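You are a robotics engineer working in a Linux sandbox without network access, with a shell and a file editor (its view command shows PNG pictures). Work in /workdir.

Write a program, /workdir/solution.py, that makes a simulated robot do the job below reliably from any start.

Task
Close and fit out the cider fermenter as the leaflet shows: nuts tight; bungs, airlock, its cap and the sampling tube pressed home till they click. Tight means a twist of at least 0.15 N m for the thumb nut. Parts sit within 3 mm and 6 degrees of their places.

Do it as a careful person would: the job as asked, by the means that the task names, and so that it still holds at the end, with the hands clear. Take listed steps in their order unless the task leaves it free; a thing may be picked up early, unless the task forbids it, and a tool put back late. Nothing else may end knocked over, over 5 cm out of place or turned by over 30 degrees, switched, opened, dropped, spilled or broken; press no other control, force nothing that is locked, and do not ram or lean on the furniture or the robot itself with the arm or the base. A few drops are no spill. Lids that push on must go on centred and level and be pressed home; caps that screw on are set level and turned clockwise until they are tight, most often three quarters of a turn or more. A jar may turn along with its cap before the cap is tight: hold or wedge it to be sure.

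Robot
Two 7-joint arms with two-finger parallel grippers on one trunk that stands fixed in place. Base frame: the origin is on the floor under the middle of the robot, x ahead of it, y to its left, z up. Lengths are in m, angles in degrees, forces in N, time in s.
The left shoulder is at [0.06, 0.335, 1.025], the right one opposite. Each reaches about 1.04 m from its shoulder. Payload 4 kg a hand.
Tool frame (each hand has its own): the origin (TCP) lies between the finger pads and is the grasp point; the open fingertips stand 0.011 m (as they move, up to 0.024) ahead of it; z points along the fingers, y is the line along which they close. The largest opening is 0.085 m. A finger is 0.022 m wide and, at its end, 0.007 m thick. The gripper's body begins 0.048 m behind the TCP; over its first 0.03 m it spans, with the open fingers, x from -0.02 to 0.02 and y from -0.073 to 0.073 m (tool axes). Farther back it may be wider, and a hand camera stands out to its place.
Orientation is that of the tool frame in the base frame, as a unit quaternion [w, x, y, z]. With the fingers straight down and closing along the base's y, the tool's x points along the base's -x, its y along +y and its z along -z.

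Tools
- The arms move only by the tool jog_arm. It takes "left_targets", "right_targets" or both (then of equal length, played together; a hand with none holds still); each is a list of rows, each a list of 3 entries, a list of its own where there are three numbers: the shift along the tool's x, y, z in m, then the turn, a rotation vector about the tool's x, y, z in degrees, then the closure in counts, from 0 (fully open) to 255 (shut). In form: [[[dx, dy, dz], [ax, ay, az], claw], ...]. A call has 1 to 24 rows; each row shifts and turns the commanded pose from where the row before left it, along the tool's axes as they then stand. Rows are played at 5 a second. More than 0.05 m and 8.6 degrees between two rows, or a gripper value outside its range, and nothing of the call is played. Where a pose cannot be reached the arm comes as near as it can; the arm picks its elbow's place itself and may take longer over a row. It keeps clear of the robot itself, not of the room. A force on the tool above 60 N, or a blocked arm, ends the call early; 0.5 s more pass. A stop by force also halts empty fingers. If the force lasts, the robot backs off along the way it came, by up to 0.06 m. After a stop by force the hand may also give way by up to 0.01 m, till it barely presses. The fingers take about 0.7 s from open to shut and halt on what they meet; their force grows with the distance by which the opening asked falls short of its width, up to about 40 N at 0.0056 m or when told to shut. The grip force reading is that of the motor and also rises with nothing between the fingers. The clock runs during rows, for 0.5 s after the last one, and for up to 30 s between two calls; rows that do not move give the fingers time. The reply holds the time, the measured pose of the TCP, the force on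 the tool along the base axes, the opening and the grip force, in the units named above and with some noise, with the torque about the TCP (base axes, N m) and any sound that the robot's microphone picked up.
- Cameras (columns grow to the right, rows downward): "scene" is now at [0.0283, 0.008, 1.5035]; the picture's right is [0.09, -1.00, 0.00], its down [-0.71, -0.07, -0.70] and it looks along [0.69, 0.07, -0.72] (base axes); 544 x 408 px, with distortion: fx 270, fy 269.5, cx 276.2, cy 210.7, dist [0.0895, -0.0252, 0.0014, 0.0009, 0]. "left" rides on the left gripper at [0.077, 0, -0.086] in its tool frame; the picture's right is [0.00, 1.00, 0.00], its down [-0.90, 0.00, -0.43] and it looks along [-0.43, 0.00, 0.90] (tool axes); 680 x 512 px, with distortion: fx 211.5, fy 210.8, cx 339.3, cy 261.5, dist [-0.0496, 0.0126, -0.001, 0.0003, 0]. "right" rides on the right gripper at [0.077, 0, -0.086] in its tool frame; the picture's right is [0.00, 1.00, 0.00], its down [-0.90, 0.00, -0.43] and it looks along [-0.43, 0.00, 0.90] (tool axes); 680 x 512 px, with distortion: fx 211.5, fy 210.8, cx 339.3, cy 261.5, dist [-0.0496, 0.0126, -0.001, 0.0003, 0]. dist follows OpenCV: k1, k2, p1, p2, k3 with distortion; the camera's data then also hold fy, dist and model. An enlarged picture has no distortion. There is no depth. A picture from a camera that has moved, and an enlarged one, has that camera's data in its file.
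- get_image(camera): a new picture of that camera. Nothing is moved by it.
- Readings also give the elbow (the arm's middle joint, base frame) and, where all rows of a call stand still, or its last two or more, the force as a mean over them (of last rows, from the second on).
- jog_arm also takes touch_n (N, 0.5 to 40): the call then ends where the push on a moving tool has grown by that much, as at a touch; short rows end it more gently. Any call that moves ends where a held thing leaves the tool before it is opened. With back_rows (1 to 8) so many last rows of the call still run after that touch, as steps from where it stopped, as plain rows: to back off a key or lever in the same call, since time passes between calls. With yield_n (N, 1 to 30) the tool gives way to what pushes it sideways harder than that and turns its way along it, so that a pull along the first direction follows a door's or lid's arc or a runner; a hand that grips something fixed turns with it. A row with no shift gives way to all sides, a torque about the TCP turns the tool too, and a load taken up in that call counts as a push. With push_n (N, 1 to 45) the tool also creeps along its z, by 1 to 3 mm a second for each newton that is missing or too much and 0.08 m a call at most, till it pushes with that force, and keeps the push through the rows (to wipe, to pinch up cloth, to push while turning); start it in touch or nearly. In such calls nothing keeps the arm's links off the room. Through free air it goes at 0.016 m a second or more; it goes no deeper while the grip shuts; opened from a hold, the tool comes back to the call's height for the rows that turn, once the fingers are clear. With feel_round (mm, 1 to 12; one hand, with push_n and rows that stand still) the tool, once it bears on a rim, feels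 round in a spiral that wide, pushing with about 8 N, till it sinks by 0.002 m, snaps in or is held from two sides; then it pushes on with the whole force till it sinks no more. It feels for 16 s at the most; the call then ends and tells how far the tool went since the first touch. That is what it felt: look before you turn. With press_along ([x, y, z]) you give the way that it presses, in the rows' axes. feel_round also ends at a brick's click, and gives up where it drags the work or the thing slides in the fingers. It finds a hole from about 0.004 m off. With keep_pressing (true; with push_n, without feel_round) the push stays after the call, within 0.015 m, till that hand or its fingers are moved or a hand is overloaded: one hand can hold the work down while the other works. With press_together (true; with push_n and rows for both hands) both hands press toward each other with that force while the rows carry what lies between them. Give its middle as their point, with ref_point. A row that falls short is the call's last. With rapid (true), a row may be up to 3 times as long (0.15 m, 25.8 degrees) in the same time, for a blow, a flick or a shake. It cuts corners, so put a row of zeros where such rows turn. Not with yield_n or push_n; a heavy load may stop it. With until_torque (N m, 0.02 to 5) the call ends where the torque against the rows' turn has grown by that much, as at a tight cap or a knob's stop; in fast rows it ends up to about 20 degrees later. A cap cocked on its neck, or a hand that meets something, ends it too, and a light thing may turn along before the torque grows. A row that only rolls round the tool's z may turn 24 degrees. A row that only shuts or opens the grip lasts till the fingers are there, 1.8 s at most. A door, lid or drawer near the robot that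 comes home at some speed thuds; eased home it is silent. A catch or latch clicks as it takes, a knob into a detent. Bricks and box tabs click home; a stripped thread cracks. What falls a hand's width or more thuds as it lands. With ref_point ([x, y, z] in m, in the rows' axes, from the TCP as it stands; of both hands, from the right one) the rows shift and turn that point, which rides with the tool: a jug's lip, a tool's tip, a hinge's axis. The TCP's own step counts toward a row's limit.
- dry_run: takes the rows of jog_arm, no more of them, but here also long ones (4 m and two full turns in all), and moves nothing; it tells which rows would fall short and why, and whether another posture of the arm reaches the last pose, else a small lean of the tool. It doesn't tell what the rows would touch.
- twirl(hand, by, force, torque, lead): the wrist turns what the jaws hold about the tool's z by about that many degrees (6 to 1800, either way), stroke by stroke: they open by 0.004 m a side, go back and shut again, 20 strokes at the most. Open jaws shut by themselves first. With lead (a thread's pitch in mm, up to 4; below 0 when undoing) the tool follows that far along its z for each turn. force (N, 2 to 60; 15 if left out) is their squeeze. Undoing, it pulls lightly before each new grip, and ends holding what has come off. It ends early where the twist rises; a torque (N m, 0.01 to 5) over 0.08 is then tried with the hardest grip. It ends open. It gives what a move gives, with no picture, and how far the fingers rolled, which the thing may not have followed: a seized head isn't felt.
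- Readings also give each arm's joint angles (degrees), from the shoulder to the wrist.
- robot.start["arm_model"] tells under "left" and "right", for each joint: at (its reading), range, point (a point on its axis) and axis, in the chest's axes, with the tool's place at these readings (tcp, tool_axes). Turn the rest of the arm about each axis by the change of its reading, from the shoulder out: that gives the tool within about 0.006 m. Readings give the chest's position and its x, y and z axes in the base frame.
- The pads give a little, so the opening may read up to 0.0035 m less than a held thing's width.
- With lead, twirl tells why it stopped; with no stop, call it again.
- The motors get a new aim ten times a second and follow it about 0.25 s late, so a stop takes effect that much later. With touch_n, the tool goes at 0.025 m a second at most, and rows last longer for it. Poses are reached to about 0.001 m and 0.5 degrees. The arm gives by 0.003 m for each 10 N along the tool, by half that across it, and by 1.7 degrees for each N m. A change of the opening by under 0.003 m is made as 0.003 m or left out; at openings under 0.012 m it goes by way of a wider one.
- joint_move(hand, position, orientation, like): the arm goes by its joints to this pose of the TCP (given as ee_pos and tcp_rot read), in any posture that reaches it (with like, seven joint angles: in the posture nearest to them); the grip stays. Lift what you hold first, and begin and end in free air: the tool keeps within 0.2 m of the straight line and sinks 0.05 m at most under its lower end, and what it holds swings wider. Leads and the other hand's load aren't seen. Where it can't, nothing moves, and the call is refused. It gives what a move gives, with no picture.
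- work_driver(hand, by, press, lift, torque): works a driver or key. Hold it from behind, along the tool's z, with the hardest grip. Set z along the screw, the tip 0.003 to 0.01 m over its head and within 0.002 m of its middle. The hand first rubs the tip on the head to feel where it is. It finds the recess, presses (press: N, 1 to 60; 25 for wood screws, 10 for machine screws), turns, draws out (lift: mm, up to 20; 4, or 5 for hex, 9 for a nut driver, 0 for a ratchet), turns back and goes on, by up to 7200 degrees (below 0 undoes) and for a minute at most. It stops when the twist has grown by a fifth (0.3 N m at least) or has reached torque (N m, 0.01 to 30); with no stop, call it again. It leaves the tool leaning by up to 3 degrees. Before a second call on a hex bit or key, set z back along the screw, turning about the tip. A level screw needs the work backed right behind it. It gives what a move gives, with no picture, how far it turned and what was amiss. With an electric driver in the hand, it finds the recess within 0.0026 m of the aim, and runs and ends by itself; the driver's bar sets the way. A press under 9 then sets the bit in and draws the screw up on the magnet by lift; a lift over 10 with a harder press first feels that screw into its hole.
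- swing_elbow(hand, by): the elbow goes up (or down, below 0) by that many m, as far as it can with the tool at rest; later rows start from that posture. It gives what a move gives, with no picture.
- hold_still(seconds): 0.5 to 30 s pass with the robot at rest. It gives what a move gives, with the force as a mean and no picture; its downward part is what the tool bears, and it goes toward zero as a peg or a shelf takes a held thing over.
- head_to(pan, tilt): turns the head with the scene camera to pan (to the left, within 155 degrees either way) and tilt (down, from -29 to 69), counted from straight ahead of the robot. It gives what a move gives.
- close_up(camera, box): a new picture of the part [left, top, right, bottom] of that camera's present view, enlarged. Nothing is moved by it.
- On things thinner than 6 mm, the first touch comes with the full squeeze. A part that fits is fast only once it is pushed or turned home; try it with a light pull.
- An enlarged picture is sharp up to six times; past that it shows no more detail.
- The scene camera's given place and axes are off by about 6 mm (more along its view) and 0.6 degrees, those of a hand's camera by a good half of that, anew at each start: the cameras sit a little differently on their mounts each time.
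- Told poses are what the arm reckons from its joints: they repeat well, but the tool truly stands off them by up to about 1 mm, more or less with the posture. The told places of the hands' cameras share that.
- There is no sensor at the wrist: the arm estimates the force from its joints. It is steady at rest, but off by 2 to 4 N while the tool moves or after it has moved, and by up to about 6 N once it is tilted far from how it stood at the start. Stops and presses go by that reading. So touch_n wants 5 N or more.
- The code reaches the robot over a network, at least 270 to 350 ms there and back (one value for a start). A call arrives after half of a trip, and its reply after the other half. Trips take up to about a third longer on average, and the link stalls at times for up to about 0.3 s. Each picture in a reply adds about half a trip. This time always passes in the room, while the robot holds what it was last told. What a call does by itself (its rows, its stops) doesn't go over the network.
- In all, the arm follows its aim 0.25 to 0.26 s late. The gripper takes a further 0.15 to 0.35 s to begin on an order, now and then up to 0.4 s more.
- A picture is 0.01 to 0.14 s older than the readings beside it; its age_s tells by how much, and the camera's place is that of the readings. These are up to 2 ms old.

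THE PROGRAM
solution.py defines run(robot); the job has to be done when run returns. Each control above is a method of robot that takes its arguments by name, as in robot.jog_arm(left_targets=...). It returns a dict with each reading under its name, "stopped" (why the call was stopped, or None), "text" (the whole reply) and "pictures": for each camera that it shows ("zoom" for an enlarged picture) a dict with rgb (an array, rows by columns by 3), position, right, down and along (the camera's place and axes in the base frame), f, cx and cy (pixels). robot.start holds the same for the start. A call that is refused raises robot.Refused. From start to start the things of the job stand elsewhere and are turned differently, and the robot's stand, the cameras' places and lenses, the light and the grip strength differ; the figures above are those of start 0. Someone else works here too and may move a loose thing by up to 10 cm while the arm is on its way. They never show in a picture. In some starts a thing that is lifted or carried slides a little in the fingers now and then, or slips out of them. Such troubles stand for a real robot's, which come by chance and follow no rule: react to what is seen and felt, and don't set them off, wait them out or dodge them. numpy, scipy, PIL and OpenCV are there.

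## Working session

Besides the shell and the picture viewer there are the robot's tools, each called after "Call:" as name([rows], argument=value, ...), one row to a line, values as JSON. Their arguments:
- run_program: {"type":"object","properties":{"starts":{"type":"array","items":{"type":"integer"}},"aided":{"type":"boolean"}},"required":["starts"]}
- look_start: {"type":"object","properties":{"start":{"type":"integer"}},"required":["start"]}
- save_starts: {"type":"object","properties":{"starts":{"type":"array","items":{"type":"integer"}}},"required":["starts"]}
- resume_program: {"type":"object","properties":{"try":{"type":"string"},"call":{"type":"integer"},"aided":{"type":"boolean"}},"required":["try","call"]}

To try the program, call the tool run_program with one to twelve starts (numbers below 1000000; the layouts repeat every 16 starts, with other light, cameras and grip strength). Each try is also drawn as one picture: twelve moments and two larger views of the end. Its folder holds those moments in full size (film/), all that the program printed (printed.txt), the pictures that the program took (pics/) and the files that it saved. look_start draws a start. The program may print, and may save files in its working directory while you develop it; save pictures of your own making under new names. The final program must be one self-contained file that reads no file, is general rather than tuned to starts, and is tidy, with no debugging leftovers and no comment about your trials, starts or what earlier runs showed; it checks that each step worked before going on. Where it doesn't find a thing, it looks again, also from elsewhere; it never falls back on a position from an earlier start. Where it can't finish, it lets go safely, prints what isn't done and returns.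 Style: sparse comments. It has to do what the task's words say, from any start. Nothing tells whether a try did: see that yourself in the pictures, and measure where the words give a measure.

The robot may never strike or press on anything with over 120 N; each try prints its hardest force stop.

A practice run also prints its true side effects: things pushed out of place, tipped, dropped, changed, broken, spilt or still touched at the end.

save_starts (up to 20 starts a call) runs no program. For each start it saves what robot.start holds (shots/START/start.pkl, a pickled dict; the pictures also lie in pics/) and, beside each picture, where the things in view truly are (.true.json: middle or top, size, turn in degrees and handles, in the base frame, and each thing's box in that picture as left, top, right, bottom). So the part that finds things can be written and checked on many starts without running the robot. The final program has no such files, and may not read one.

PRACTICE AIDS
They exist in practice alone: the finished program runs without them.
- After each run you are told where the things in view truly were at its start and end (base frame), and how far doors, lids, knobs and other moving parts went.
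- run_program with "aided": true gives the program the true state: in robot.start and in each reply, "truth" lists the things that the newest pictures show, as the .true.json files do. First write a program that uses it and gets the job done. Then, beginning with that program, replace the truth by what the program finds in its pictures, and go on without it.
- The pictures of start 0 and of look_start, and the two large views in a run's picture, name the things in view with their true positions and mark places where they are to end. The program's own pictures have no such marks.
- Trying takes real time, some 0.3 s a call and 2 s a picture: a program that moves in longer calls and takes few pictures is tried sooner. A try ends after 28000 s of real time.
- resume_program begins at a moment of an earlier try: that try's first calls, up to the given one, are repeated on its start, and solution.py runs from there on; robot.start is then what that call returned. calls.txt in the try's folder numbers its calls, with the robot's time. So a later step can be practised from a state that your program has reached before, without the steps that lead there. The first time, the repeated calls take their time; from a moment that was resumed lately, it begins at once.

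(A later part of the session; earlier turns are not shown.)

```bash
cd /workdir && ls && ls src bak runs | head -100
```

```text
__pycache__
all_search.sh
bak
build.sh
crop.py
dev.py
final.sh
lg
lint.py
mont.py
off.py
pics
py
runs
shots
solution.py
src
start0
sub.py
sv
t_all.py
t_cal.py
t_case.py
t_choose.py
t_clut.py
t_col.py
t_col2.py
t_crop.py
t_crops.py
t_dbg.py
t_drops.py
t_edge.py
t_flip.py
t_flip2.py
t_flip3.py
t_geo.py
t_geo2.py
t_geo3.py
t_geo4.py
t_geo5.py
t_grip.py
t_jar.py
t_kin.py
t_mock.py
t_mock2.py
t_plan.py
t_prof.py
t_ref.py
t_search.py
t_shove.py
t_spot.py
t_tmp.py
bak:
dev_t9.py
final_031.py
flip220.pkl
on_ears.txt
src1
src2
src3
src4
src5
src6
src7
src8

runs:
007_start32
007_start33
007_start34
007_start35
007_start36
007_start37
007_start38
007_start39
008_start40
008_start41
008_start42
008_start43
008_start44
008_start45
008_start46
008_start47
008_start53
009_start0
009_start10
011_start0
018_start0
021_start0
024_start0
025_start10
025_start11
025_start13
025_start14
025_start2
025_start4
025_start5
025_start7
026_start50
026_start51
026_start52
026_start55
026_start59
026_start61
026_start62
026_start69
027_start64
027_start65
027_start70
027_start72
027_start73
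027_start76
027_start78
027_start79
028_start50
028_start52
028_start62
028_start83
028_start85
028_start87
028_start90
028_start91
029_start85
030_start105
030_start110
030_start96
030_start99
031_start208
031_start209
031_start210
031_start211
031_start212
031_start213
031_start214
031_start215
032_start216
032_start217
032_start218
032_start219
032_start220
032_start221
032_start222
032_start223
033_start220
034_start128
034_start129
034_start130
034_start131
034_start132
034_start133
034_start134
034_start135
```

```bash
cd /workdir && wc -l src/* && cat build.sh final.sh lg py && cat src/x_t4.py src/x_t10.py src/x_dev.py src/x_log.py
```

```text
   195 src/a_base.py
   227 src/b_shapes.py
   120 src/c_parts.py
   282 src/d_fit.py
   163 src/e_find.py
   179 src/f_rig.py
   203 src/g_paths.py
   127 src/h_grips.py
   373 src/i_eyes.py
   428 src/j_hands.py
   288 src/k_place.py
   164 src/l_job.py
    72 src/x_dev.py
    42 src/x_geo.py
    46 src/x_log.py
    61 src/x_rig0.py
    14 src/x_survey.py
    13 src/x_t1.py
    32 src/x_t10.py
    27 src/x_t2.py
    14 src/x_t3.py
    15 src/x_t4.py
     5 src/x_t5.py
    14 src/x_t6.py
    14 src/x_t7.py
    13 src/x_t8.py
    12 src/x_t9.py
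  3143 total
#!/bin/bash
# build.sh extra... : concatenates the sources into solution.py
cd /workdir/src; cat [a-m]_*.py "$@" > ../solution.py
#!/bin/bash
cd /workdir/src; cat [a-m]_*.py | grep -v '  # DBG$' > ../solution.py
#!/bin/bash
# lg RUN a b : condensed log lines of calls a..b
awk -v a=$2 -v b=$3 '/^#/{n=substr($1,2)+0} n>=a && n<=b' /workdir/runs/$1/log.txt | grep -v "^   try\|^>>  *p\[" | sed -E "s/'like': \[[^]]*\]//; s/ M=\[[^]]*\]//; s/'position': /to /; s/'box'.*//; s/ gf=[0-9.]*//; s/; the commanded pose is now the measured one//; s/jog_arm/jog/; s/joint_move/jm/" | cut -c1-${4:-230}
#!/bin/bash
cd /workdir; OMP_NUM_THREADS=1 PYTHONPATH=/workdir:$PYTHONPATH exec python3 "$@"
def main(g,res):
    g.doubts=[]
    try:
        if not res or 'lid board' not in g.things: g.persist(g.survey); checkpoint(g,'survey')
        for name in g.fittings:
            if name in g.fitted: continue
            if name==NUTS[0] and not g.holder(): g.share_out_nuts()
            g.persist(g.install,name)
            checkpoint(g,name)
            if name==UNTIL: return
        g.review()
    except Trouble as e: print('GIVING UP',e)
    g.wind_up()
    builtins.print('fitted',len(g.fitted),'troubles',getattr(g,'troubles',0),g.doubts,'t',g.state['time'],'cpu',round(time.process_time()))
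UNTIL=None
START=int(os.getcwd().split('start')[-1].split('/')[0].split('_')[0])
LUCK=np.random.default_rng(START)
DROP=set(make_fittings())-({'lid'} if START%2 else set())
_stride=Mover.stride
def _dropping(self,hand,T,goal):
    load=self.held[hand]
    if load and load.name in DROP:
        start=self.joints(hand); arm=self.arms[hand]
        length=norm(T[:3,3]-self.tool(hand)[:3,3]); at=LUCK.uniform(0,0.3)
        if at<length or self.claims[hand] and norm((T[:3,3]-self.home(load.name)[:3,3])[:2])<0.1:
            q=start+(goal-start)*min(at/length,LUCK.uniform(0.7,1))
            _stride(self,hand,arm.forward(q)[0],q); DROP.remove(load.name)
            print('DROP',load.name,'from',apply(self.tool(hand)@load.T,load.shape.middle).round(3),'#',self.ncall)
            self.open_to(hand,self.gap(hand)+0.012); self.open_to(hand,0); self.call('hold_still',seconds=1.5)
            show_truth(self,{'first nut':'nut','second nut':'nut'}.get(load.name,load.name))
            self.check_load(hand)
    return _stride(self,hand,T,goal)
Mover.stride=_dropping
Job.ATTEMPTS=5
def main(g,res):
    g.doubts=[]; failed=[]
    if not res or 'lid board' not in g.things: g.persist(g.survey); checkpoint(g,'survey')
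    for name in g.fittings:
        if name in g.fitted: continue
        if g.fittings[name].parent not in ('jar',*g.fitted) or 'lid' in failed: failed.append(name); continue
        if name==NUTS[0] and not g.holder(): g.share_out_nuts()
        try: g.persist(g.install,name)
        except Trouble as e:
            print('GIVING UP',name,e); failed.append(name); g.wind_up()
        checkpoint(g,name)
    g.wind_up()
    builtins.print('failed',failed,'troubles',getattr(g,'troubles',0),g.doubts,'t',g.state['time'],'cpu',round(time.process_time()))
import pickle
def _note(self,tag,place,fit,off,views,unsure):
    if place: print(f"  p{[v.n for v in views]} place {np.round(place.shares,2)} sh {np.round(norm(np.array(place.shifts))*1000,1).tolist()} part {np.round(fit.shares,2)} off {np.round(off[:3,3]*1000,1)} {np.round(np.degrees(rotvec(off[:3,:3])),1)} u{unsure*1000:.2f}")
    names=['jar',*self.fitted]; jar=self.things['jar'].T
    for v in views:
        n=f"p{v.n:04d}"
        im=v.rgb[:,:,::-1].copy()
        keep=v.screens; v.screens=keep+[(fit.shape,fit.T)]
        v.screens=v.hands+[(fit.shape,fit.T)]
        for u in outline(v,place.shape,place.T,400)[1] if place else (): cv2.circle(im,(int(u[0]*16),int(u[1]*16)),12,(255,255,0),-1,cv2.LINE_AA,4)
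        v.screens=keep
        for u in outline(v,fit.shape,fit.T,250)[1]: cv2.circle(im,(int(u[0]*16),int(u[1]*16)),12,(255,0,255),-1,cv2.LINE_AA,4)
        cv2.imwrite(n+'_o.jpg',im)
Job.note=_note
def _oops(self,e):
    import traceback
    print('      at',' < '.join(f'{f.name}:{f.lineno}' for f in traceback.extract_tb(e.__traceback__)[:0:-1]),type(e).__name__,'call',self.ncall); self.troubles=getattr(self,'troubles',0)+1
    checkpoint(self,'trouble')
Job.oops=_oops
def _wrap(cls,n,show):
    f=getattr(cls,n)
    def w(self,*a,**k):
        r=f(self,*a,**k); print('  ',n,a[0] if a else '',show(self,a,r),'#',self.ncall); return r
    setattr(cls,n,w)
_plan=lambda s,a,r: f"c{r[0]:.1f} {r[1]} tilt {angle(r[2][:3,2],-UP):.0f} w{r[3]*1000:.0f} {'HO'*r[5]}" if len(r)>1 else 'none'
_wrap(Hands,'choose',_plan); _wrap(Hands,'choose_any',_plan); _wrap(Hands,'put_down',lambda s,a,r:''); _wrap(Hands,'pass_over',lambda s,a,r:s.gap(r))
_wrap(Hands,'seize',lambda s,a,r:(a[1].name,s.gap(a[0]))); _wrap(Eyes,'find',lambda s,a,r:s.things[a[0]].middle); _wrap(Placer,'thumb',lambda s,a,r:s.clicked)
def _err(s,n):
    tn={'lid':'fermenter lid','first nut':'thumb nut','second nut':'thumb nut','bell':'airlock bell'}.get(n,n)
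    c=[t for t in getattr(s,'truth',[]) if t['name']==tn]
    if not c or n not in s.things: return 'no truth'
    t=min(c,key=lambda t:norm(s.things[n].middle-t['centre'])); return f"err {((s.things[n].middle-t['centre'])*1000).round(1)} tilt {angle(s.things[n].T[:3,2],UP):.0f}/{t['tilt']}"
_wrap(Eyes,'locate',lambda s,a,r:f"{s.things[a[0]].middle.round(3)} m{r.merit:.2f} {_err(s,a[0])}")
_wrap(Placer,'is_home',lambda s,a,r:f"{r} {_err(s,a[0])}")
def checkpoint(g,tag):
    d={k:v for k,v in g.__dict__.items() if k not in('robot','shapes','posts','fittings','arms','things','held')}
    d['things']={n:t.T for n,t in g.things.items()}; d['held']={h:t and (t.name,t.T) for h,t in g.held.items()}
    d['start0']=g.start0
    json.dump(dict(t=g.state['time'],**{h:list(g.state[h+'_ee_pos']) for h in HANDS}),open(f'ck_{g.ncall}.txt','w'))
    d['state']={k:v for k,v in d['state'].items() if k!='pictures'}
    pickle.dump(d,open(f'ck_{g.ncall}.pkl','wb')); print(f'== checkpoint {tag}: call {g.ncall} t={g.state["time"]} cpu={time.process_time():.0f}',flush=True)
def restore(robot):
    if robot.start['time']==0:
        g=Job(robot); g.start0=robot.start; return g,False
    import glob
    best,least=None,1e9
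    for f in sorted(glob.glob('/workdir/runs/*/ck_*.pkl'),key=os.path.getmtime,reverse=True):
        m=f[:-3]+'txt'
        k=json.load(open(m)) if os.path.exists(m) else None
        if k and all(norm(np.array(k[h])-robot.start[h+'_ee_pos'])<0.006 for h in HANDS) and abs(k['t']-robot.start['time'])<8:
            e=sum(norm(np.array(k[h])-robot.start[h+'_ee_pos']) for h in HANDS)*1000+abs(k['t']-robot.start['time'])
            if e<least: best,least=f,e
    builtins.print(best,least,robot.start['time'],[robot.start[h+'_ee_pos'] for h in HANDS])
    d=pickle.load(open(best,'rb')); now=robot.start
    class R: start=d['start0']
    g=Job(R); g.robot=robot; th,he=d.pop('things'),d.pop('held'); g.__dict__.update(d); g.state=now
    g.doubts=d.get('doubts',[])
    if 'aims' not in d: g.aims={h:g.tool(h) for h in HANDS}
    g.things={n:Thing(n,g.shapes[n],T) for n,T in th.items()}; g.held={h:t and Thing(t[0],g.shapes[t[0]],t[1]) for h,t in he.items()}
    print('resumed',best,now['time'],d['state']['time'])
    return g,True
def show_truth(g,*names):
    r=g.call('get_image',camera='scene')
    for t in r.get('truth',[]):
        if any(n in t['name'] for n in names): print('   truth',t['name'],t['centre'],t.get('yaw'),t.get('tilt'))

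def tail(r): return ' ; '.join(l for l in r['text'].split('\n') if not l.startswith(('left_','right_','time','chest','head pan','left joints','right joints','truth')))
def run(robot):
    g,res=restore(robot)
    try: main(g,res)
    except Exception:
        checkpoint(g,'crash'); import traceback; builtins.print(''.join(traceback.format_exc().splitlines(True)[3:]).replace('  File "solution.py", ','').translate({94:None,126:None}))

import json, os, time
np.set_printoptions(precision=4, suppress=True, linewidth=200)
_call=Rig.call
def _logged(self,name,**kw):
    n=self.__dict__['ncall']=self.__dict__.get('ncall',0)+1
    try: r=_call(self,name,**kw)
    except Refusal as e:
        self.ncall-=1
        open('log.txt','a').write(f'REFUSED {name} {e} '+(f"{kw['hand']} from {self.joints(kw['hand']).round().tolist()} to {np.round(kw['like']).tolist()} other {self.joints(OTHER[kw['hand']]).round().tolist()}" if 'like' in kw else '')+'\n'); raise
    with open('log.txt','a') as f:
        h=kw.get('hand') or ('left' if 'left_targets' in kw else 'right' if 'right_targets' in kw else None)
        o={k:(np.round(v,3).tolist() if not isinstance(v,(str,bool)) else v) for k,v in kw.items() if not k.endswith('_targets') and k not in('hand','orientation')}
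        s=f'#{n} {name} {h or ""} {o}'
        if h and 'time' in r:
            s+=f" rows={len(kw.get(h+'_targets',[]))} t={r['time']} p={r[h+'_ee_pos']} q={np.round(r[h+'_joint angles']).astype(int).tolist()} F={r[h+'_wrist_force']} M={r[h+'_wrist_torque']} gap={r[h+'_finger_gap']} gf={r[h+'_grip_force']}"
            s+=' | '+' ; '.join(l for l in r['text'].split('\n') if not l.startswith(('left_','right_','time','chest','head pan','left joints','right joints','truth')))
        f.write(s+'\n')
    if 'truth' in r: self.truth=r['truth']
    return r
Rig.call=_logged
def save_view(name,v):
    cv2.imwrite(name+'.png',v.rgb[:,:,::-1])
    json.dump(dict(position=v.eye.tolist(),right=v.T[:3,0].tolist(),down=v.T[:3,1].tolist(),along=v.T[:3,2].tolist(),f=v.f,cx=v.centre[0],cy=v.centre[1],camera=v.camera,
       hands=[[float(2*(s.centres[0,1]-s.halves[0,1])),T.tolist()] for s,T in v.hands],white=None if v.white is None else list(map(float,v.white))),open(name+'.json','w'))

_pic=Rig.picture
def _saved(self,*a,**k):
    v=_pic(self,*a,**k)
    if v is not None:
        json.dump(dict(position=v.eye.tolist(),right=v.T[:3,0].tolist(),down=v.T[:3,1].tolist(),along=v.T[:3,2].tolist(),f=v.f,cx=v.centre[0],cy=v.centre[1],camera=v.camera,
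          hands=[[float(2*(s.centres[0,1]-s.halves[0,1])),T.tolist()] for s,T in v.hands],white=None if v.white is None else list(map(float,v.white))),open(f'p{self.ncall:04d}.json','w'))
        cv2.imwrite(f'p{self.ncall:04d}.png',v.rgb[:,:,::-1],[cv2.IMWRITE_PNG_COMPRESSION,1]); v.n=self.ncall
    return v
Rig.picture=_saved
_try=Eyes.try_pose
def _tried(self,name,T,views,*a,**k):
    f=_try(self,name,T,views,*a,**k)
    if f and getattr(self,'table_done',True) and len(views)<6: open('log.txt','a').write(f'   try {name} {[v.n for v in views]} at {apply(f.T,f.shape.middle).round(4)} tilt {angle(f.T[:3,2],UP):.0f} share {f.share:.2f} col {f.colour:.2f} merit {f.merit:.2f}\n')
    return f
Eyes.try_pose=_tried

import builtins
def print(*a,**k):
    with open('out.txt','a') as f: builtins.print(*a,**{**k,'file':f})
    with open('log.txt','a') as f: builtins.print('>>',*a,**{**k,'file':f})
```

```bash
cd /workdir && cat src/j_hands.py src/h_grips.py
```

```text
# ---------------------------------------------------------------- taking things

class Hands(Eyes):
    """Takes parts from where they lie and passes them from hand to hand."""

    def __init__(self, robot):
        super().__init__(robot)
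        self.fittings, self.widths = make_fittings(), {}

    def home(self, name):
        fitting = self.fittings[name]
        return self.things[fitting.parent].T @ fitting.at

    def final_grips(self, name):
        """The grips by which a part can be put in its place, and their faults."""
        fitting = self.fittings[name]
        grips = Grips.on_bands(self.shapes[name], fitting.bands)
        grips = grips.only(grips.lowest() > fitting.keep)
        grips.cost += (angle(grips.G[:, :3, 2], -UP) / fitting.lean) ** 2
        return grips

    def at_home(self, hand, name, grips):
        fitting = self.fittings[name]
        thing = Thing(name, self.shapes[name], shifted(self.home(name), UP * max(fitting.drop, 0.001)))
        return Site(self, hand, grips, thing, UP * (fitting.entry + 0.03), lambda P: self.table, (name,))

    def at_rest(self, hand, name, grips):
        thing = self.things[name]
        sunk = np.clip((thing.points[:, 2] - self.floor(thing.points, 0)).min(), -0.002, 0.002)
        without = (name, "cloth") if self.strictness < 0.75 else (name,)
        return Site(self, hand, grips, thing, UP * (self.rise(name) + 0.02), lambda P: self.floor(P) + sunk, without)

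    def rise(self, name):
        """How far a thing has to go straight up before it is free of what it stands in, or till a lid hangs by its ear."""
        thing, others = self.things[name], self.obstacles(name, "cloth")
        if name == "lid" and thing.T[2, 2] < 0:
            return 0.19
        points = thing.points
        if thing.shape.hollow:
            points = np.vstack([thing.middle + share * (points[::3] - thing.middle) for share in np.linspace(0, 1, 9)])
        near = others[cKDTree(points[:, :2]).query(others[:, :2], distance_upper_bound=0.004)[0] < 1]
        near = near[near[:, 2] < points[:, 2].max() + 0.08 * thing.shape.hollow]
        return np.clip(near[:, 2].max(initial=0) - points[:, 2].min(), 0.004, 0.1) + 0.01

    def meeting(self, giver, name, G, width, offers):
        """How the other hand can take over a part held by the grip G: cost, grip, width, the part's pose, both postures."""
        taker, (grips, ranks) = OTHER[giver], offers
        cloud, found, hangs = apply(G, Gripper(width).skin()), [], name == "lid"
        for cost, k, _ in ranks:
            hand, others = Gripper(grips.width[k] + 2 * PLAY, tip=fingertip(grips.width[k])), SPINS[:1 if hangs else None] @ grips.G[k]
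            tight = [hand.tightness(apply(inv(B), cloud), 1.2) for B in others]
            found += [(cost + tight[s], others[s], grips.width[k]) for s in np.argsort(tight)[:2] if tight[s] < np.inf]
        best = (np.inf,)
        for cost, B, span in sorted(found, key=lambda f: f[0])[:6]:
            places = self.dice.uniform([0.59, -0.3, 0.12], [0.75, 0.3, 0.36], (1500, 3)) + UP * self.table
            turns = Rotation.random(len(places), random_state=self.dice).as_matrix()
            T = pose(rot(UP, azimuth(turns[:, 0])) @ self.tool(giver)[:3, :3] if hangs else turns, places) @ inv(G)
            T = T[((T @ G)[:, 1, 2] * SIDE[giver] < 0.2) & ((T @ B)[:, 1, 2] * SIDE[taker] < 0.2)]
            (giving, a), (taking, b) = self.arms[giver].solve(T @ G), self.arms[taker].solve(T @ B)
            costs = cost + a + b + 3 * ((T @ G)[:, 2, 3] - self.table)
            rooms = {hand: self.room_for(hand, without=(name,), alone=True) for hand in HANDS}
            for k in np.argsort(costs)[:60]:
                if costs[k] < best[0]:
                    P, r = self.balls(giver, giving[k, None], fingers=False)
                    Q, s = self.balls(taker, taking[k, None], fingers=False)
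                    apart = (cdist(P[0], Q[0]) - r[:, None] - s).min()
                    room = min(rooms[giver](giving[k, None], 0.05), rooms[taker](taking[k, None], 0.05))
                    ends = apply(T[k], self.shapes[name].skin(0.004))
                    if room > 0.035 and apart > 0.012 and cdist(ends[::9], self.obstacles(name)[::9]).min() > 0.035:
                        best = (costs[k], B, span, T[k], giving[k], taking[k])
        return best

    def offers(self, hand, name):
        grips = self.final_grips(name)
        return grips, ranked(grips, [self.at_home(hand, name, grips)], tries=14, patience=14)

    def choose(self, name):
        """Cost, hand, grip, width and posture for taking a part, and whether it then has to change hands."""
        fitting, options = self.fittings[name], [(np.inf,)]
        grips = self.final_grips(name)
        for hand in HANDS:
            for cost, k, (rest, _) in ranked(grips, [self.at_rest(hand, name, grips), self.at_home(hand, name, grips)])[:1]:
                options.append((cost, hand, inv(self.things[name].T) @ rest[1], grips.width[k], rest[2], False))
        if min(o[0] for o in options) > 7:
            grips = Grips.on_ears() if name == "lid" else Grips.on_bands(self.shapes[name], fitting.bands + fitting.spares)
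            for hand in HANDS:
                ranks = ranked(grips, [self.at_rest(hand, name, grips)], tries=40, patience=40)
                offers, passed = ranks and self.offers(OTHER[hand], name), 0
                for cost, k, (rest,) in ranks:
                    G = inv(self.things[name].T) @ rest[1]
                    more = 0 if name == "lid" else self.meeting(hand, name, G, grips.width[k], offers)[0]
                    options.append((cost + 0.6 * more + 2, hand, G, grips.width[k], rest[2], True))
                    passed += more < np.inf
                    if passed > 1:
                        break
        return min(options, key=lambda o: o[0])

    def choose_any(self, name):
        """The like for a part that is only to be put down elsewhere."""
        fitting, shape, options = self.fittings[name], self.shapes[name], [(np.inf,)]
        grips = Grips.on_bands(shape, fitting.bands + fitting.spares)
        if shape.height > 0.05:
            grips.cost += np.maximum(np.abs(angle(grips.G[:, :3, 2], -UP) - 75) / 10 - 2, 0) ** 2
        for hand in HANDS:
            for cost, k, (rest,) in ranked(grips, [self.at_rest(hand, name, grips)])[:1]:
                options.append((cost, hand, inv(self.things[name].T) @ rest[1], grips.width[k], rest[2], False))
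        return min(options, key=lambda o: o[0])

    def stand_off(self, hand, poses, joints):
        """Travels to the first of these poses at which the arm has room, or else to the roomiest."""
        poses = np.array([self.arms[hand].within_reach(T) for T in poses])
        postures, cost = self.arms[hand].solve(poses, joints)
        room = self.room_for(hand, True)(postures)
        room[np.isinf(cost) | (np.abs(postures - joints).max(1) > 60)] = -1
        k = np.argmax(np.minimum(room, 0.018))
        if room[k] < -0.01:
            raise Trouble(f"the {hand} hand has no room to start from")
        self.travel(hand, poses[k], postures[k])

    def behind(self, hand, T, by):
        return self.arms[hand].within_reach(backed(T, by), min(by / 5, 0.015))

    def close_in(self, hand, thing, G, width, joints):
        """Brings the fingers to a pose on a thing, under the hand's own camera."""
        name, shape = thing.name, thing.shape
        self.open_to(hand, width + 2 * PLAY)
        self.stand_off(hand, np.array([backed(thing.T @ G, d) for d in (0.06, 0.08, 0.11, 0.14)]), joints)
        for back in (0.045, 0.03):
            self.settle(hand, self.behind(hand, thing.T @ G, back))
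            view = self.picture(hand, thing.points)
            self.screen([view], name)
            tilt = 0.5 if abs(thing.T[2, 2]) > 0.999 else 2
            ties = doubt((0.002, 0.002, 0.0006), 1)
            ties[3:, 3:] = doubt(1, tilt, 0.1 if shape.round else 1.5, thing.T[:3, :3])[3:, 3:]
            shifts = (0, best_shift(view, shape, thing.T, 0.004))
            fit = max((Fit(shape, shifted(thing.T, shift), [view], ties, slack=0.2) for shift in shifts), key=lambda f: f.share)
            if fit.share < (0.55 if agreement(view, shape, fit.T[None], 0.002, True)[1] < 0.1 else 0.3):
                self.draw_back(hand, 0.03)
                raise Trouble(f"the {name} is not where it was")
            moved, thing.T = norm(apply(fit.T, G[:3, 3]) - apply(thing.T, G[:3, 3])), fit.T
            if moved < 0.002:
                break
        self.settle(hand, self.behind(hand, thing.T @ G, 0.025))
        self.slide(hand, thing.T @ G, step=0.003, touch_n=7)
        if norm(self.tool(hand)[:3, 3] - apply(thing.T, G[:3, 3])) > 0.003:
            self.draw_back(hand, 0.05)
            self.disturbed |= name in self.things and name not in self.fitted
            raise Trouble(f"the fingers met something on their way to the {name}")

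    def seize(self, hand, thing, G, width, joints):
        self.tried.append(thing.T @ G)
        self.close_in(hand, thing, G, width, joints)
        self.open_to(hand, 0)
        self.held[hand], self.widths[hand] = Thing(thing.name, thing.shape, inv(G)), width
        if not self.holding(hand):
            self.let_go(hand)
            raise Trouble(f"the fingers missed the {thing.name}")
        self.tried.pop()

    def holding(self, hand):
        return max(0.6 * self.widths[hand] - 0.002, 0.0008) < self.gap(hand) < self.widths[hand] + 0.003

    def let_go(self, hand, back=0.06):
        """Opens the fingers a little and draws them back the way they point."""
        self.open_to(hand, max(self.widths[hand], self.gap(hand)) + 2 * PLAY)
        self.held[hand] = None
        self.draw_back(hand, back)

    def draw_back(self, hand, by):
        self.slide(hand, *[self.behind(hand, self.tool(hand), share * by) for share in (0.4, 1)], step=0.015)

    def moves(self, hand, ways, lengths, *without):
        """Tool poses along some straight ways, and the room that the arm has at them."""
        poses = shifted(np.tile(self.aims[hand], (len(ways), len(lengths), 1, 1)), ways[:, None] * lengths[:, None])
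        joints, cost = self.arms[hand].solve(poses, self.joints(hand))
        return poses, np.where(np.isinf(cost), -0.05, self.room_for(hand, without=without)(joints)).reshape(len(ways), -1)

    def uncover(self, hand):
        """Draws the load out sideways from under a cloth, so that the cloth stays where it is."""
        points, cloth = self.held[hand].points[::7], cKDTree(self.clutter["cloth"][:, :2])

        def covered(tools):
            return (cloth.query(apply(tools, points)[..., :2], distance_upper_bound=0.008)[0] < 1).mean(-1)

        if covered(self.aims[hand]):
            ways = -sight(*(a.ravel() for a in np.meshgrid(np.arange(0, 360, 15.0), (84, 70))))
            poses, room = self.moves(hand, ways, np.arange(0, 0.13, 0.01), "cloth")
            shifts = poses[..., :3, 3] - self.aims[hand][:3, 3]
            cost = np.sqrt(covered(poses)) + norm(shifts) + 3 * shifts[..., 2]
            cost[np.minimum.accumulate(room, 1) < min(room[0, 0], 0.008) - 0.002] = np.inf
            self.disturbed = True
            self.slide(hand, poses.reshape(-1, 4, 4)[cost.argmin()], step=0.006)

    def lift_out(self, hand, rise):
        """Lifts the load straight up, and then on by the roomiest way."""
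        self.slide(hand, shifted(self.tool(hand), UP * rise), step=0.008)
        self.check_load(hand)
        self.uncover(hand)
        self.check_load(hand)
        ways = np.vstack([UP, *[-sight(np.arange(0, 360, 45.0), np.full(8, slant)) for slant in (30, 60)]])
        poses, room = self.moves(hand, ways, np.linspace(0.015, 0.06, 4))
        self.slide(hand, poses[np.argmax(np.minimum(room, 0.025) @ (4, 3, 2, 2) + 0.02 * ways[:, 2]), -1], step=0.015)
        self.check_load(hand)

    def check_load(self, hand):
        if not self.holding(hand):
            raise Trouble(f"the {self.held[hand].name} slipped out of the fingers")

    def take(self, name, plan):
        _, hand, G, width, joints, passing = plan
        rise = self.rise(name)
        self.seize(hand, self.things[name], G, width, joints)
        del self.things[name]
        self.lifted.add(name)
        self.lift_out(hand, rise)
        if passing and name == "lid":
            self.let_hang(hand)
        return self.pass_over(hand) if passing else hand

    def let_hang(self, hand):
        """Reckons with a lid that is held by an ear having swung down."""
        load, tool = self.held[hand], self.tool(hand)
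        ear = min(apply(tool @ load.T, STUDS + UP * LID_PLATE / 2), key=lambda p: norm(p - tool[:3, 3]))
        poses = turned(tool @ load.T, rot(tool[:3, 1], np.arange(0, 360, 3.0)), ear)
        load.T = inv(tool) @ poses[poses[:, 2, 3].argmin()]

    def fetch(self, name):
        """Takes a part from where it lies; returns the hand that then holds it fit for its place.

        A part that lies awkwardly is first put down anew or pushed free, and a neighbour in the way is put aside."""
        for limit in (8, 12, 30):
            self.locate(name)
            plan = self.choose(name)
            if plan[0] < limit:
                return self.take(name, plan)
            moved, shift = name, self.choose_any(name)
            if shift[0] > 8:
                moved = self.blocker(name, plan[0])
                if moved:
                    self.locate(moved)
                    shift = self.choose_any(moved)
            if moved and shift[0] < 12:
                self.put_down(self.take(moved, shift))
            elif plan[0] < np.inf:
                return self.take(name, plan)
            elif not self.shove(name):
                break
        raise Trouble(f"no grip on the {name} is free and in reach")

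    def blocker(self, name, cost):
        """A loose neighbour without which the part would be easier to take."""
        apart = {n: norm(t.middle - self.things[name].middle) for n, t in self.things.items()
                 if n in self.fittings and n not in (name, *self.fitted)}
        for other in sorted((n for n in apart if apart[n] < 0.16), key=apart.get)[:3]:
            thing = self.things.pop(other)
            helps = self.choose(name)[0] < cost - 3
            self.things[other] = thing
            if helps:
                return other

    def shoves(self, name):
        """Ways and lengths by which a part can slide to where it is easier to take, the best first."""
        thing, first, found = self.things[name], self.things[name].T, []
        points, others, steps = thing.points[::3], self.obstacles(name, "cloth"), np.arange(23) * 0.005
        others, far = cKDTree(others[others[:, 2] > self.floor(others) + 0.003]), thing.middle[0] - 0.78
        for way in heading(np.arange(0, 360, 22.5) + self.dice.uniform(0, 22.5)):
            swept = points + steps[:, None, None] * way
            room, sunk = others.query(swept)[0].min(1), (self.floor(swept, 0) - swept[..., 2]).max(1)
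< truncated lines 271-302 >
...st, s) for s in np.linspace(0, 1, 7)]]
            if clear.argmin() > 1 and all(fingers.tightness(apply(inv(P), cloud)) < np.inf for P in path):
                return cost[k], hand, first, last, joints[k]
        return (np.inf,)

    def shove(self, name):
        """Pushes a part on which no grip is free along its support; tells whether there was a way to."""
        for way, length in self.shoves(name)[:10]:
            plan = min((self.pushing(hand, name, way, length) for hand in HANDS), key=lambda p: p[0])
            if plan[0] < np.inf:
                _, hand, first, last, joints = plan
                self.open_to(hand, 0)
                self.stand_off(hand, np.array([backed(first, d) for d in (0.06, 0.08, 0.11, 0.14)]), joints)
                self.settle(hand, self.behind(hand, first, 0.025))
                if not self.slide(hand, first, step=0.003, touch_n=7)["stopped"]:
                    self.slide(hand, last, step=0.003, touch_n=9)
                    self.things[name].T = shifted(self.things[name].T, (self.tool(hand) - first)[:3, 3] * (1, 1, 0))
                    self.slide(hand, shifted(self.aims[hand], -0.005 * way))
                    self.lifted.add(name)
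                self.draw_back(hand, 0.05)
                return True
        return False

    def put_down(self, hand):
        """Lays the load on a free spot on or between the boards: upright if it can stand, else with its top to the arm."""
        sides = [self.things[name].T[1, 3] for name in self.BOARDS]
        load, shape, arm, count = self.held[hand], self.held[hand].shape, self.arms[hand], 6000
        tips = [90] if shape.height > 0.05 else [0, 90, 180] if shape.round and not shape.hollow else [0]
        tips = self.dice.choice(tips, count).astype(float)
        R = rot(UP, self.dice.uniform(0, 360, count)) @ rot([0, 1, 0], tips) @ rot(UP, self.dice.uniform(0, 360, count))
        T = pose(R, self.dice.uniform([0.59, min(sides) - 0.12, 0], [0.86, max(sides) + 0.12, 0], (count, 3)) - R @ shape.middle)
        T = T[angle((T @ inv(load.T))[:, :3, 2], -UP) < 55]
        points, tips = apply(T, shape.skin(0.004)[::len(shape.skin(0.004)) // 60 + 1]), angle(T[:, :3, 2], UP)
        floor, cloud = self.floor(points, 0.02).max(1), self.obstacles(load.name)
        T[:, 2, 3] += floor - points[..., 2].min(1)
        apart = cKDTree(cloud[cloud[:, 2] > self.floor(cloud) + 0.003, :2]).query(points[..., :2])[0].min(1)
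        tools = T @ inv(load.T)
        joints, cost = arm.solve(shifted(tools, UP * 0.05))
        cost += arm.solve(tools)[1] + 3 * np.maximum(1 - apart / 0.1, 0) + (angle(tools[:, :3, 2], -UP) / 40) ** 2
        cost += tips / 60 + np.sin(np.radians(tips)) * angle(T[:, :3, 2], arm.shoulder - T[:, :3, 3]) / 45
        low = apply(tools, Gripper(self.widths[hand] + 2 * PLAY).corners.reshape(-1, 3))[..., 2].min(1) - floor
        cost[(floor > self.floor(points, -0.02).min(1)) | (apart < 0.03) | (low < -0.006)] = np.inf
        cost += 200 * np.maximum(0.001 - low, 0)
        ranks = np.argsort(cost)[:min(np.isfinite(cost).sum(), 100)]
        ranks = ranks[self.room_for(hand, True)(joints[ranks]) > 0.02] if len(ranks) else ranks
        if not len(ranks):
            raise Trouble(f"there is no place to put the {load.name} down")
        self.travel(hand, shifted(tools[ranks[0]], UP * 0.05), joints[ranks[0]])
        self.check_load(hand)
        self.slide(hand, shifted(tools[ranks[0]], UP * 0.02), step=0.01)
        self.slide(hand, shifted(tools[ranks[0]], UP * -0.002), step=0.002, touch_n=6)
        self.release(hand)

    def release(self, hand, back=0.05):
        """Leaves the load where it is."""
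        load = self.held[hand]
        self.things[load.name] = Thing(load.name, load.shape, self.tool(hand) @ load.T)
        if back:
            self.let_go(hand, back)
        self.held[hand], self.claims[hand] = None, []

    def pass_over(self, giver):
        """Hands the load to the other hand; where it sits otherwise than was planned for, the meeting is planned anew."""
        taker, load = OTHER[giver], self.held[giver]
        fingers = Gripper(self.widths[giver]).skin()
        for _ in range(3):
            plan = self.meeting(giver, load.name, inv(load.T), self.widths[giver], self.offers(taker, load.name))
            if plan[0] == np.inf:
                break
            _, B, width, T, giving, taking = plan
            self.travel(giver, T @ inv(load.T), giving)
            self.check_load(giver)
            self.open_to(taker, MAX_GAP)
            thing, views = Thing(load.name, load.shape, self.tool(giver) @ load.T), []
            for _ in range(2):
                views.append(self.watch(taker, thing, (30, 60, 90), [0.2, 0.25], load.shape.radius + 0.02, views))
            self.check_load(giver)
            thing.T = self.gauge(giver, views + self.pictures([giver], thing.points)).T
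            hand = Gripper(width + 2 * PLAY, tip=fingertip(width))
            grips = pose(rot(UP, np.array([0.0, 5, -5, 10, -10]) * load.shape.round)) @ B
            tight = [hand.tightness(apply(inv(load.T @ G), fingers), 0.8) + 0.03 * k for k, G in enumerate(grips)]
            if min(tight) < np.inf:
                self.seize(taker, thing, grips[np.argmin(tight)], width, taking)
                self.let_go(giver, 0.07)
                self.check_load(taker)
                return taker
        raise Trouble(f"the {load.name} cannot change hands")

    def gauge(self, hand, views, shift=0.0, known=False):
        """Finds how the load sits in the fingers; the hand may have moved a little since a view was taken."""
        load, tool, views = self.held[hand], self.tool(hand), [copy.copy(view) for view in views]
        first = shifted(tool @ load.T, shift)
        for view in views:
            moved = tool @ inv(view.hands[HANDS.index(hand)][1])
            view.T, view.hands = moved @ view.T, [(shape, moved @ T) for shape, T in view.hands]
        self.screen(views, load.name)
        ties = doubt((0.002, 0.0008, 0.002), np.array([1.5, 8, 2]), None, tool[:3, :3])

        def fitted(T, ties):
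            return Fit(load.shape, T, views, ties, (2, 1.2, 0.7, 0.5, 0.4, 0.4), slack=0.3, count=250)

        def merit(fit):
            moved = norm(apply(fit.T @ inv(first), pivot) - pivot) / (0.012 if known else 0.025)
            return (fit.share_from(pivot) + 0.3 * fit.least) * np.exp(-moved ** 2)

        def best():
            return max(fits, key=merit)

        def poor():
            return best().share < 0.45 or best().least < 0.25

        fits, pivot = [fitted(first, ties * (12 if known else 1))], apply(tool, 0.008 * UP)
        if not known or poor():
            fits.append(fitted(home_in(load.shape, first, views, 0.003), ties))
            fits += [fitted(shifted(best().T, d * unit(pivot - views[0].eye)), ties) for d in (-0.0025, 0.0025)]
        if poor():
            swung = [turned(first, rot(tool[:3, 1], a), pivot) for a in (0.0, -12.0, 12.0, -25.0, 25.0)]
            fits += [fitted(home_in(load.shape, T, views, 0.007), ties) for T in swung]
            fits += [fitted(shifted(first, d * tool[:3, 2]), ties) for d in (-0.008, -0.005, 0.005)]
        if not known and load.shape.height > 0.05:
            T, axes = best().T, heading(np.arange(0, 360, 60.0))
            fits += [fitted(turned(T, rot(T[:3, :3] @ axis, a), pivot), ties) for a in (2.0, 4.0) for axis in axes]
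        fit = best()
        if fit.share < 0.3:
            raise Trouble(f"the {load.name} could not be made out in the fingers")
        load.T = inv(tool) @ fit.T
        return fit


# ---------------------------------------------------------------- choosing grips

SPINS = pose(rot(UP, np.arange(0, 360, 15.0)))
PLAY = 0.005


def backed(T, by):
    return shifted(T, -by * T[..., :3, 2])


class Grips:
    """Ways to take a part between the pads: tool poses in the part's frame, their widths and their faults."""

    def __init__(self, G, width, cost, kind):
        self.G, self.width, self.cost, self.kind = G, width, cost, kind
        finger = ((11, 7, 0), (11, 7, 36), (7.5, 13.5, 8))
        corners = np.array([[x * a, y * b, -c] for a, b, c in finger for x in (-1, 1) for y in (-1, 1)]) / 1000
        width = width[:, None, None]
        self.tips = corners + np.sign(corners) * (0, 1, 0) * (width / 2 + PLAY) + UP * fingertip(width)

    def only(self, chosen):
        return Grips(self.G[chosen], self.width[chosen], self.cost[chosen], self.kind[chosen])

    def lowest(self):
        return (self.tips @ self.G[:, 2, :3, None])[..., 0].min(1) + self.G[:, 2, 3]

    @classmethod
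    def on_bands(cls, shape, bands):
        tilts = [0, 5, 10, 15, 20, 27, 35, 45, 60, 75, 90, 105, 120, 135, 150, 165] if shape.round else [0, 8, 14, 20, 28]
        tilts += [-t for t in tilts[1:]] + [180] * shape.round
        asides, depths = (0, -3, 3, -6, 6, -10, 10, -14, 14), (-5, -3, -1, 0.5, 2, 3.5, 5, 7, 9, 12, 15)
        offsets, found = np.array([[x, 0, -d] for x in asides for d in depths]) / 1000, []
        for band in np.array([[*b, 0, 0][:5] for b in bands]) / 1000:
            length, width, centre = band[1] - band[0], band[2], np.array([*band[3:], band[:2].mean()])
            for tilt in tilts:
                R = tool_axes(0.0, float(tilt))
                x, _, z = np.moveaxis(offsets[:, None] + np.linspace(-0.5, 0.5, 40)[:, None] * length * R[2], -1, 0)
                inside = np.minimum(0.011 - np.abs(x), np.minimum(-z, 0.034 + z))
                contact = length * np.clip(0.5 + inside / 0.001, 0, 1).mean(1)
                cost = 2.5 * np.maximum(1 - contact / 0.014, 0) ** 2 + np.maximum(1 - inside.max(1) / 0.007, 0) ** 2
                cost += np.abs(offsets[:, 0]) * 10
                G = pose(R, -(offsets + UP * fingertip(width)) @ R.T)
                order = [k for k in np.argsort(cost)
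                         if contact[k] > 0.004 and inside[k].max() > 0.003 and (shape.round or not offsets[k, 0])]
                for spun in pose(p=centre) @ SPINS[:1 if shape.round else None]:
                    levers = 0 if shape.round else 25 * abs((shape.middle * (1, 0.5, 1) - centre) @ spun[:3, 0])
                    kind = len(found) and found[-1][3] + 1
                    found += [(spun @ G[k], width, cost[k] + levers, kind) for k in order]
        return cls(*map(np.array, zip(*found)))

    @classmethod
    def on_ears(cls):
        """Grips across the tapering ears of a lid that lies upside down; only the pads' leading edges bear on them."""
        found, width = [], 0.0345
        ways = product(zip(STUDS, (22.0, 158.0)), (0, 10, 20, 30, 45, 60), (0, 10, -10, 20, -20))
        for kind, ((stud, inward), tilt, roll) in enumerate(ways):
            R = rot(heading(inward), 180.0 + roll) @ tool_axes(inward, float(tilt))
            for k, (x, depth) in enumerate([(11, 9), (11, 6), (11, 3), (11, 0)] if tilt < 40 else [(4, 0), (0, 0), (-4, 0)]):
                edge = np.array([x / 1000, 0, fingertip(width) - depth / 1000])
                G = pose(R, stud + 0.005 * heading(inward) + UP * LID_PLATE / 2 - R @ edge)
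                found.append((G, width, abs(roll) / 15 + k / 3 + tilt / 40, kind))
        return cls(*map(np.array, zip(*found)))


class Site:
    """How well a hand can hold a part at one pose, for each grip and each spin about the part's axis."""

    def __init__(self, mover, hand, grips, thing, lift, floor, without):
        self.arm, self.grips, self.thing, self.strictness = mover.arms[hand], grips, thing, mover.strictness
        self.tools = thing.T @ SPINS[:None if thing.shape.round else 1] @ grips.G[:, None]
        self.cloud = mover.obstacles(*without, fine=True)
        self.cloud = self.cloud[norm(self.cloud - thing.middle) < 0.3]
        tips = grips.tips[:, None] @ np.swapaxes(self.tools[..., :3, :3], -1, -2) + self.tools[..., None, :3, 3]
        low = (tips[..., 2] - floor(tips)).min(-1)
        slack = np.minimum(self.arm.slack(self.tools), self.arm.slack(shifted(self.tools, lift)))
        self.cost = 0.8 * np.maximum(1 - low / 0.004, 0) ** 2 + np.maximum(1 - slack / 0.03, 0) ** 2
        self.cost[(low < 0.0012) | (slack < 0.004)] = np.inf
        for failed in mover.tried:
            apart = np.sqrt(np.sum((self.tools - failed)[..., :3, :3] ** 2, (-1, -2)))
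            self.cost += 2 * np.maximum(1 - apart / 0.7, 0) * (norm((self.tools - failed)[..., :3, 3]) < 0.02)
        self.joints = np.zeros((grips.kind.max(initial=0) + 1, self.cost.shape[1], 7))
        faults = np.full(self.joints.shape[:2], np.inf)
        rows, spins = np.nonzero(np.isfinite(self.cost))
        first = np.unique(grips.kind[rows] * len(SPINS) + spins, return_index=True)[1]
        if len(first):
            rows, spins = rows[first], spins[first]
            joints, cost = self.arm.solve(self.tools[rows, spins])
            lifted, more = self.arm.solve(shifted(self.tools[rows, spins], lift), joints[:, None])
            room = mover.room_for(hand, without=without, alone=True)(joints, fingers=False)
            cost = (cost + more) / 2 + np.maximum(1 - room / 0.02, 0) ** 2 * 0.5
            cost[(room < -0.004) | (np.abs(lifted - joints).max(1) > 50)] = np.inf
            self.joints[grips.kind[rows], spins], faults[grips.kind[rows], spins] = joints, cost
        self.cost += faults[grips.kind]

    def best(self, k, strictness=1.0):
        """Cost, tool pose and joint angles of the best spin at which the hand is clear of everything."""
        width, found = self.grips.width[k], (np.inf, None, None)
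        hand = Gripper(width + 2 * PLAY, tip=fingertip(width))
        for s in np.argsort(self.cost[k])[:8]:
            if self.cost[k, s] < found[0]:
                cost = self.cost[k, s] + hand.tightness(apply(inv(self.tools[k, s]), self.cloud), strictness * self.strictness)
                if cost < found[0]:
                    found = (cost, self.tools[k, s], self.joints[self.grips.kind[k], s])
        return found


def ranked(grips, sites, tries=70, patience=3):
    """Grips that suit all these sites, the best first, each with what the sites make of it."""
    hope, found = grips.cost + sum(site.cost.min(1) for site in sites), []
    for _ in range(tries if len(hope) else 0):
        k = hope.argmin()
        if hope[k] == np.inf or (len(found) > patience and hope[k] > min(f[0] for f in found) + 0.3):
            break
        hope[k] = np.inf
        hope[grips.kind == grips.kind[k]] += 0.12 if patience < tries else 0.4
        outcomes = []
        if Gripper(grips.width[k] + 0.002).tightness(apply(inv(grips.G[k]), sites[0].thing.shape.skin(0.004)), 0.3) == np.inf:
            continue
        for site in sites:
            outcomes.append(site.best(k))
            if outcomes[-1][0] == np.inf:
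                break
        else:
            found.append((grips.cost[k] + sum(o[0] for o in outcomes), k, outcomes))
    return sorted(found, key=lambda f: f[0])
```

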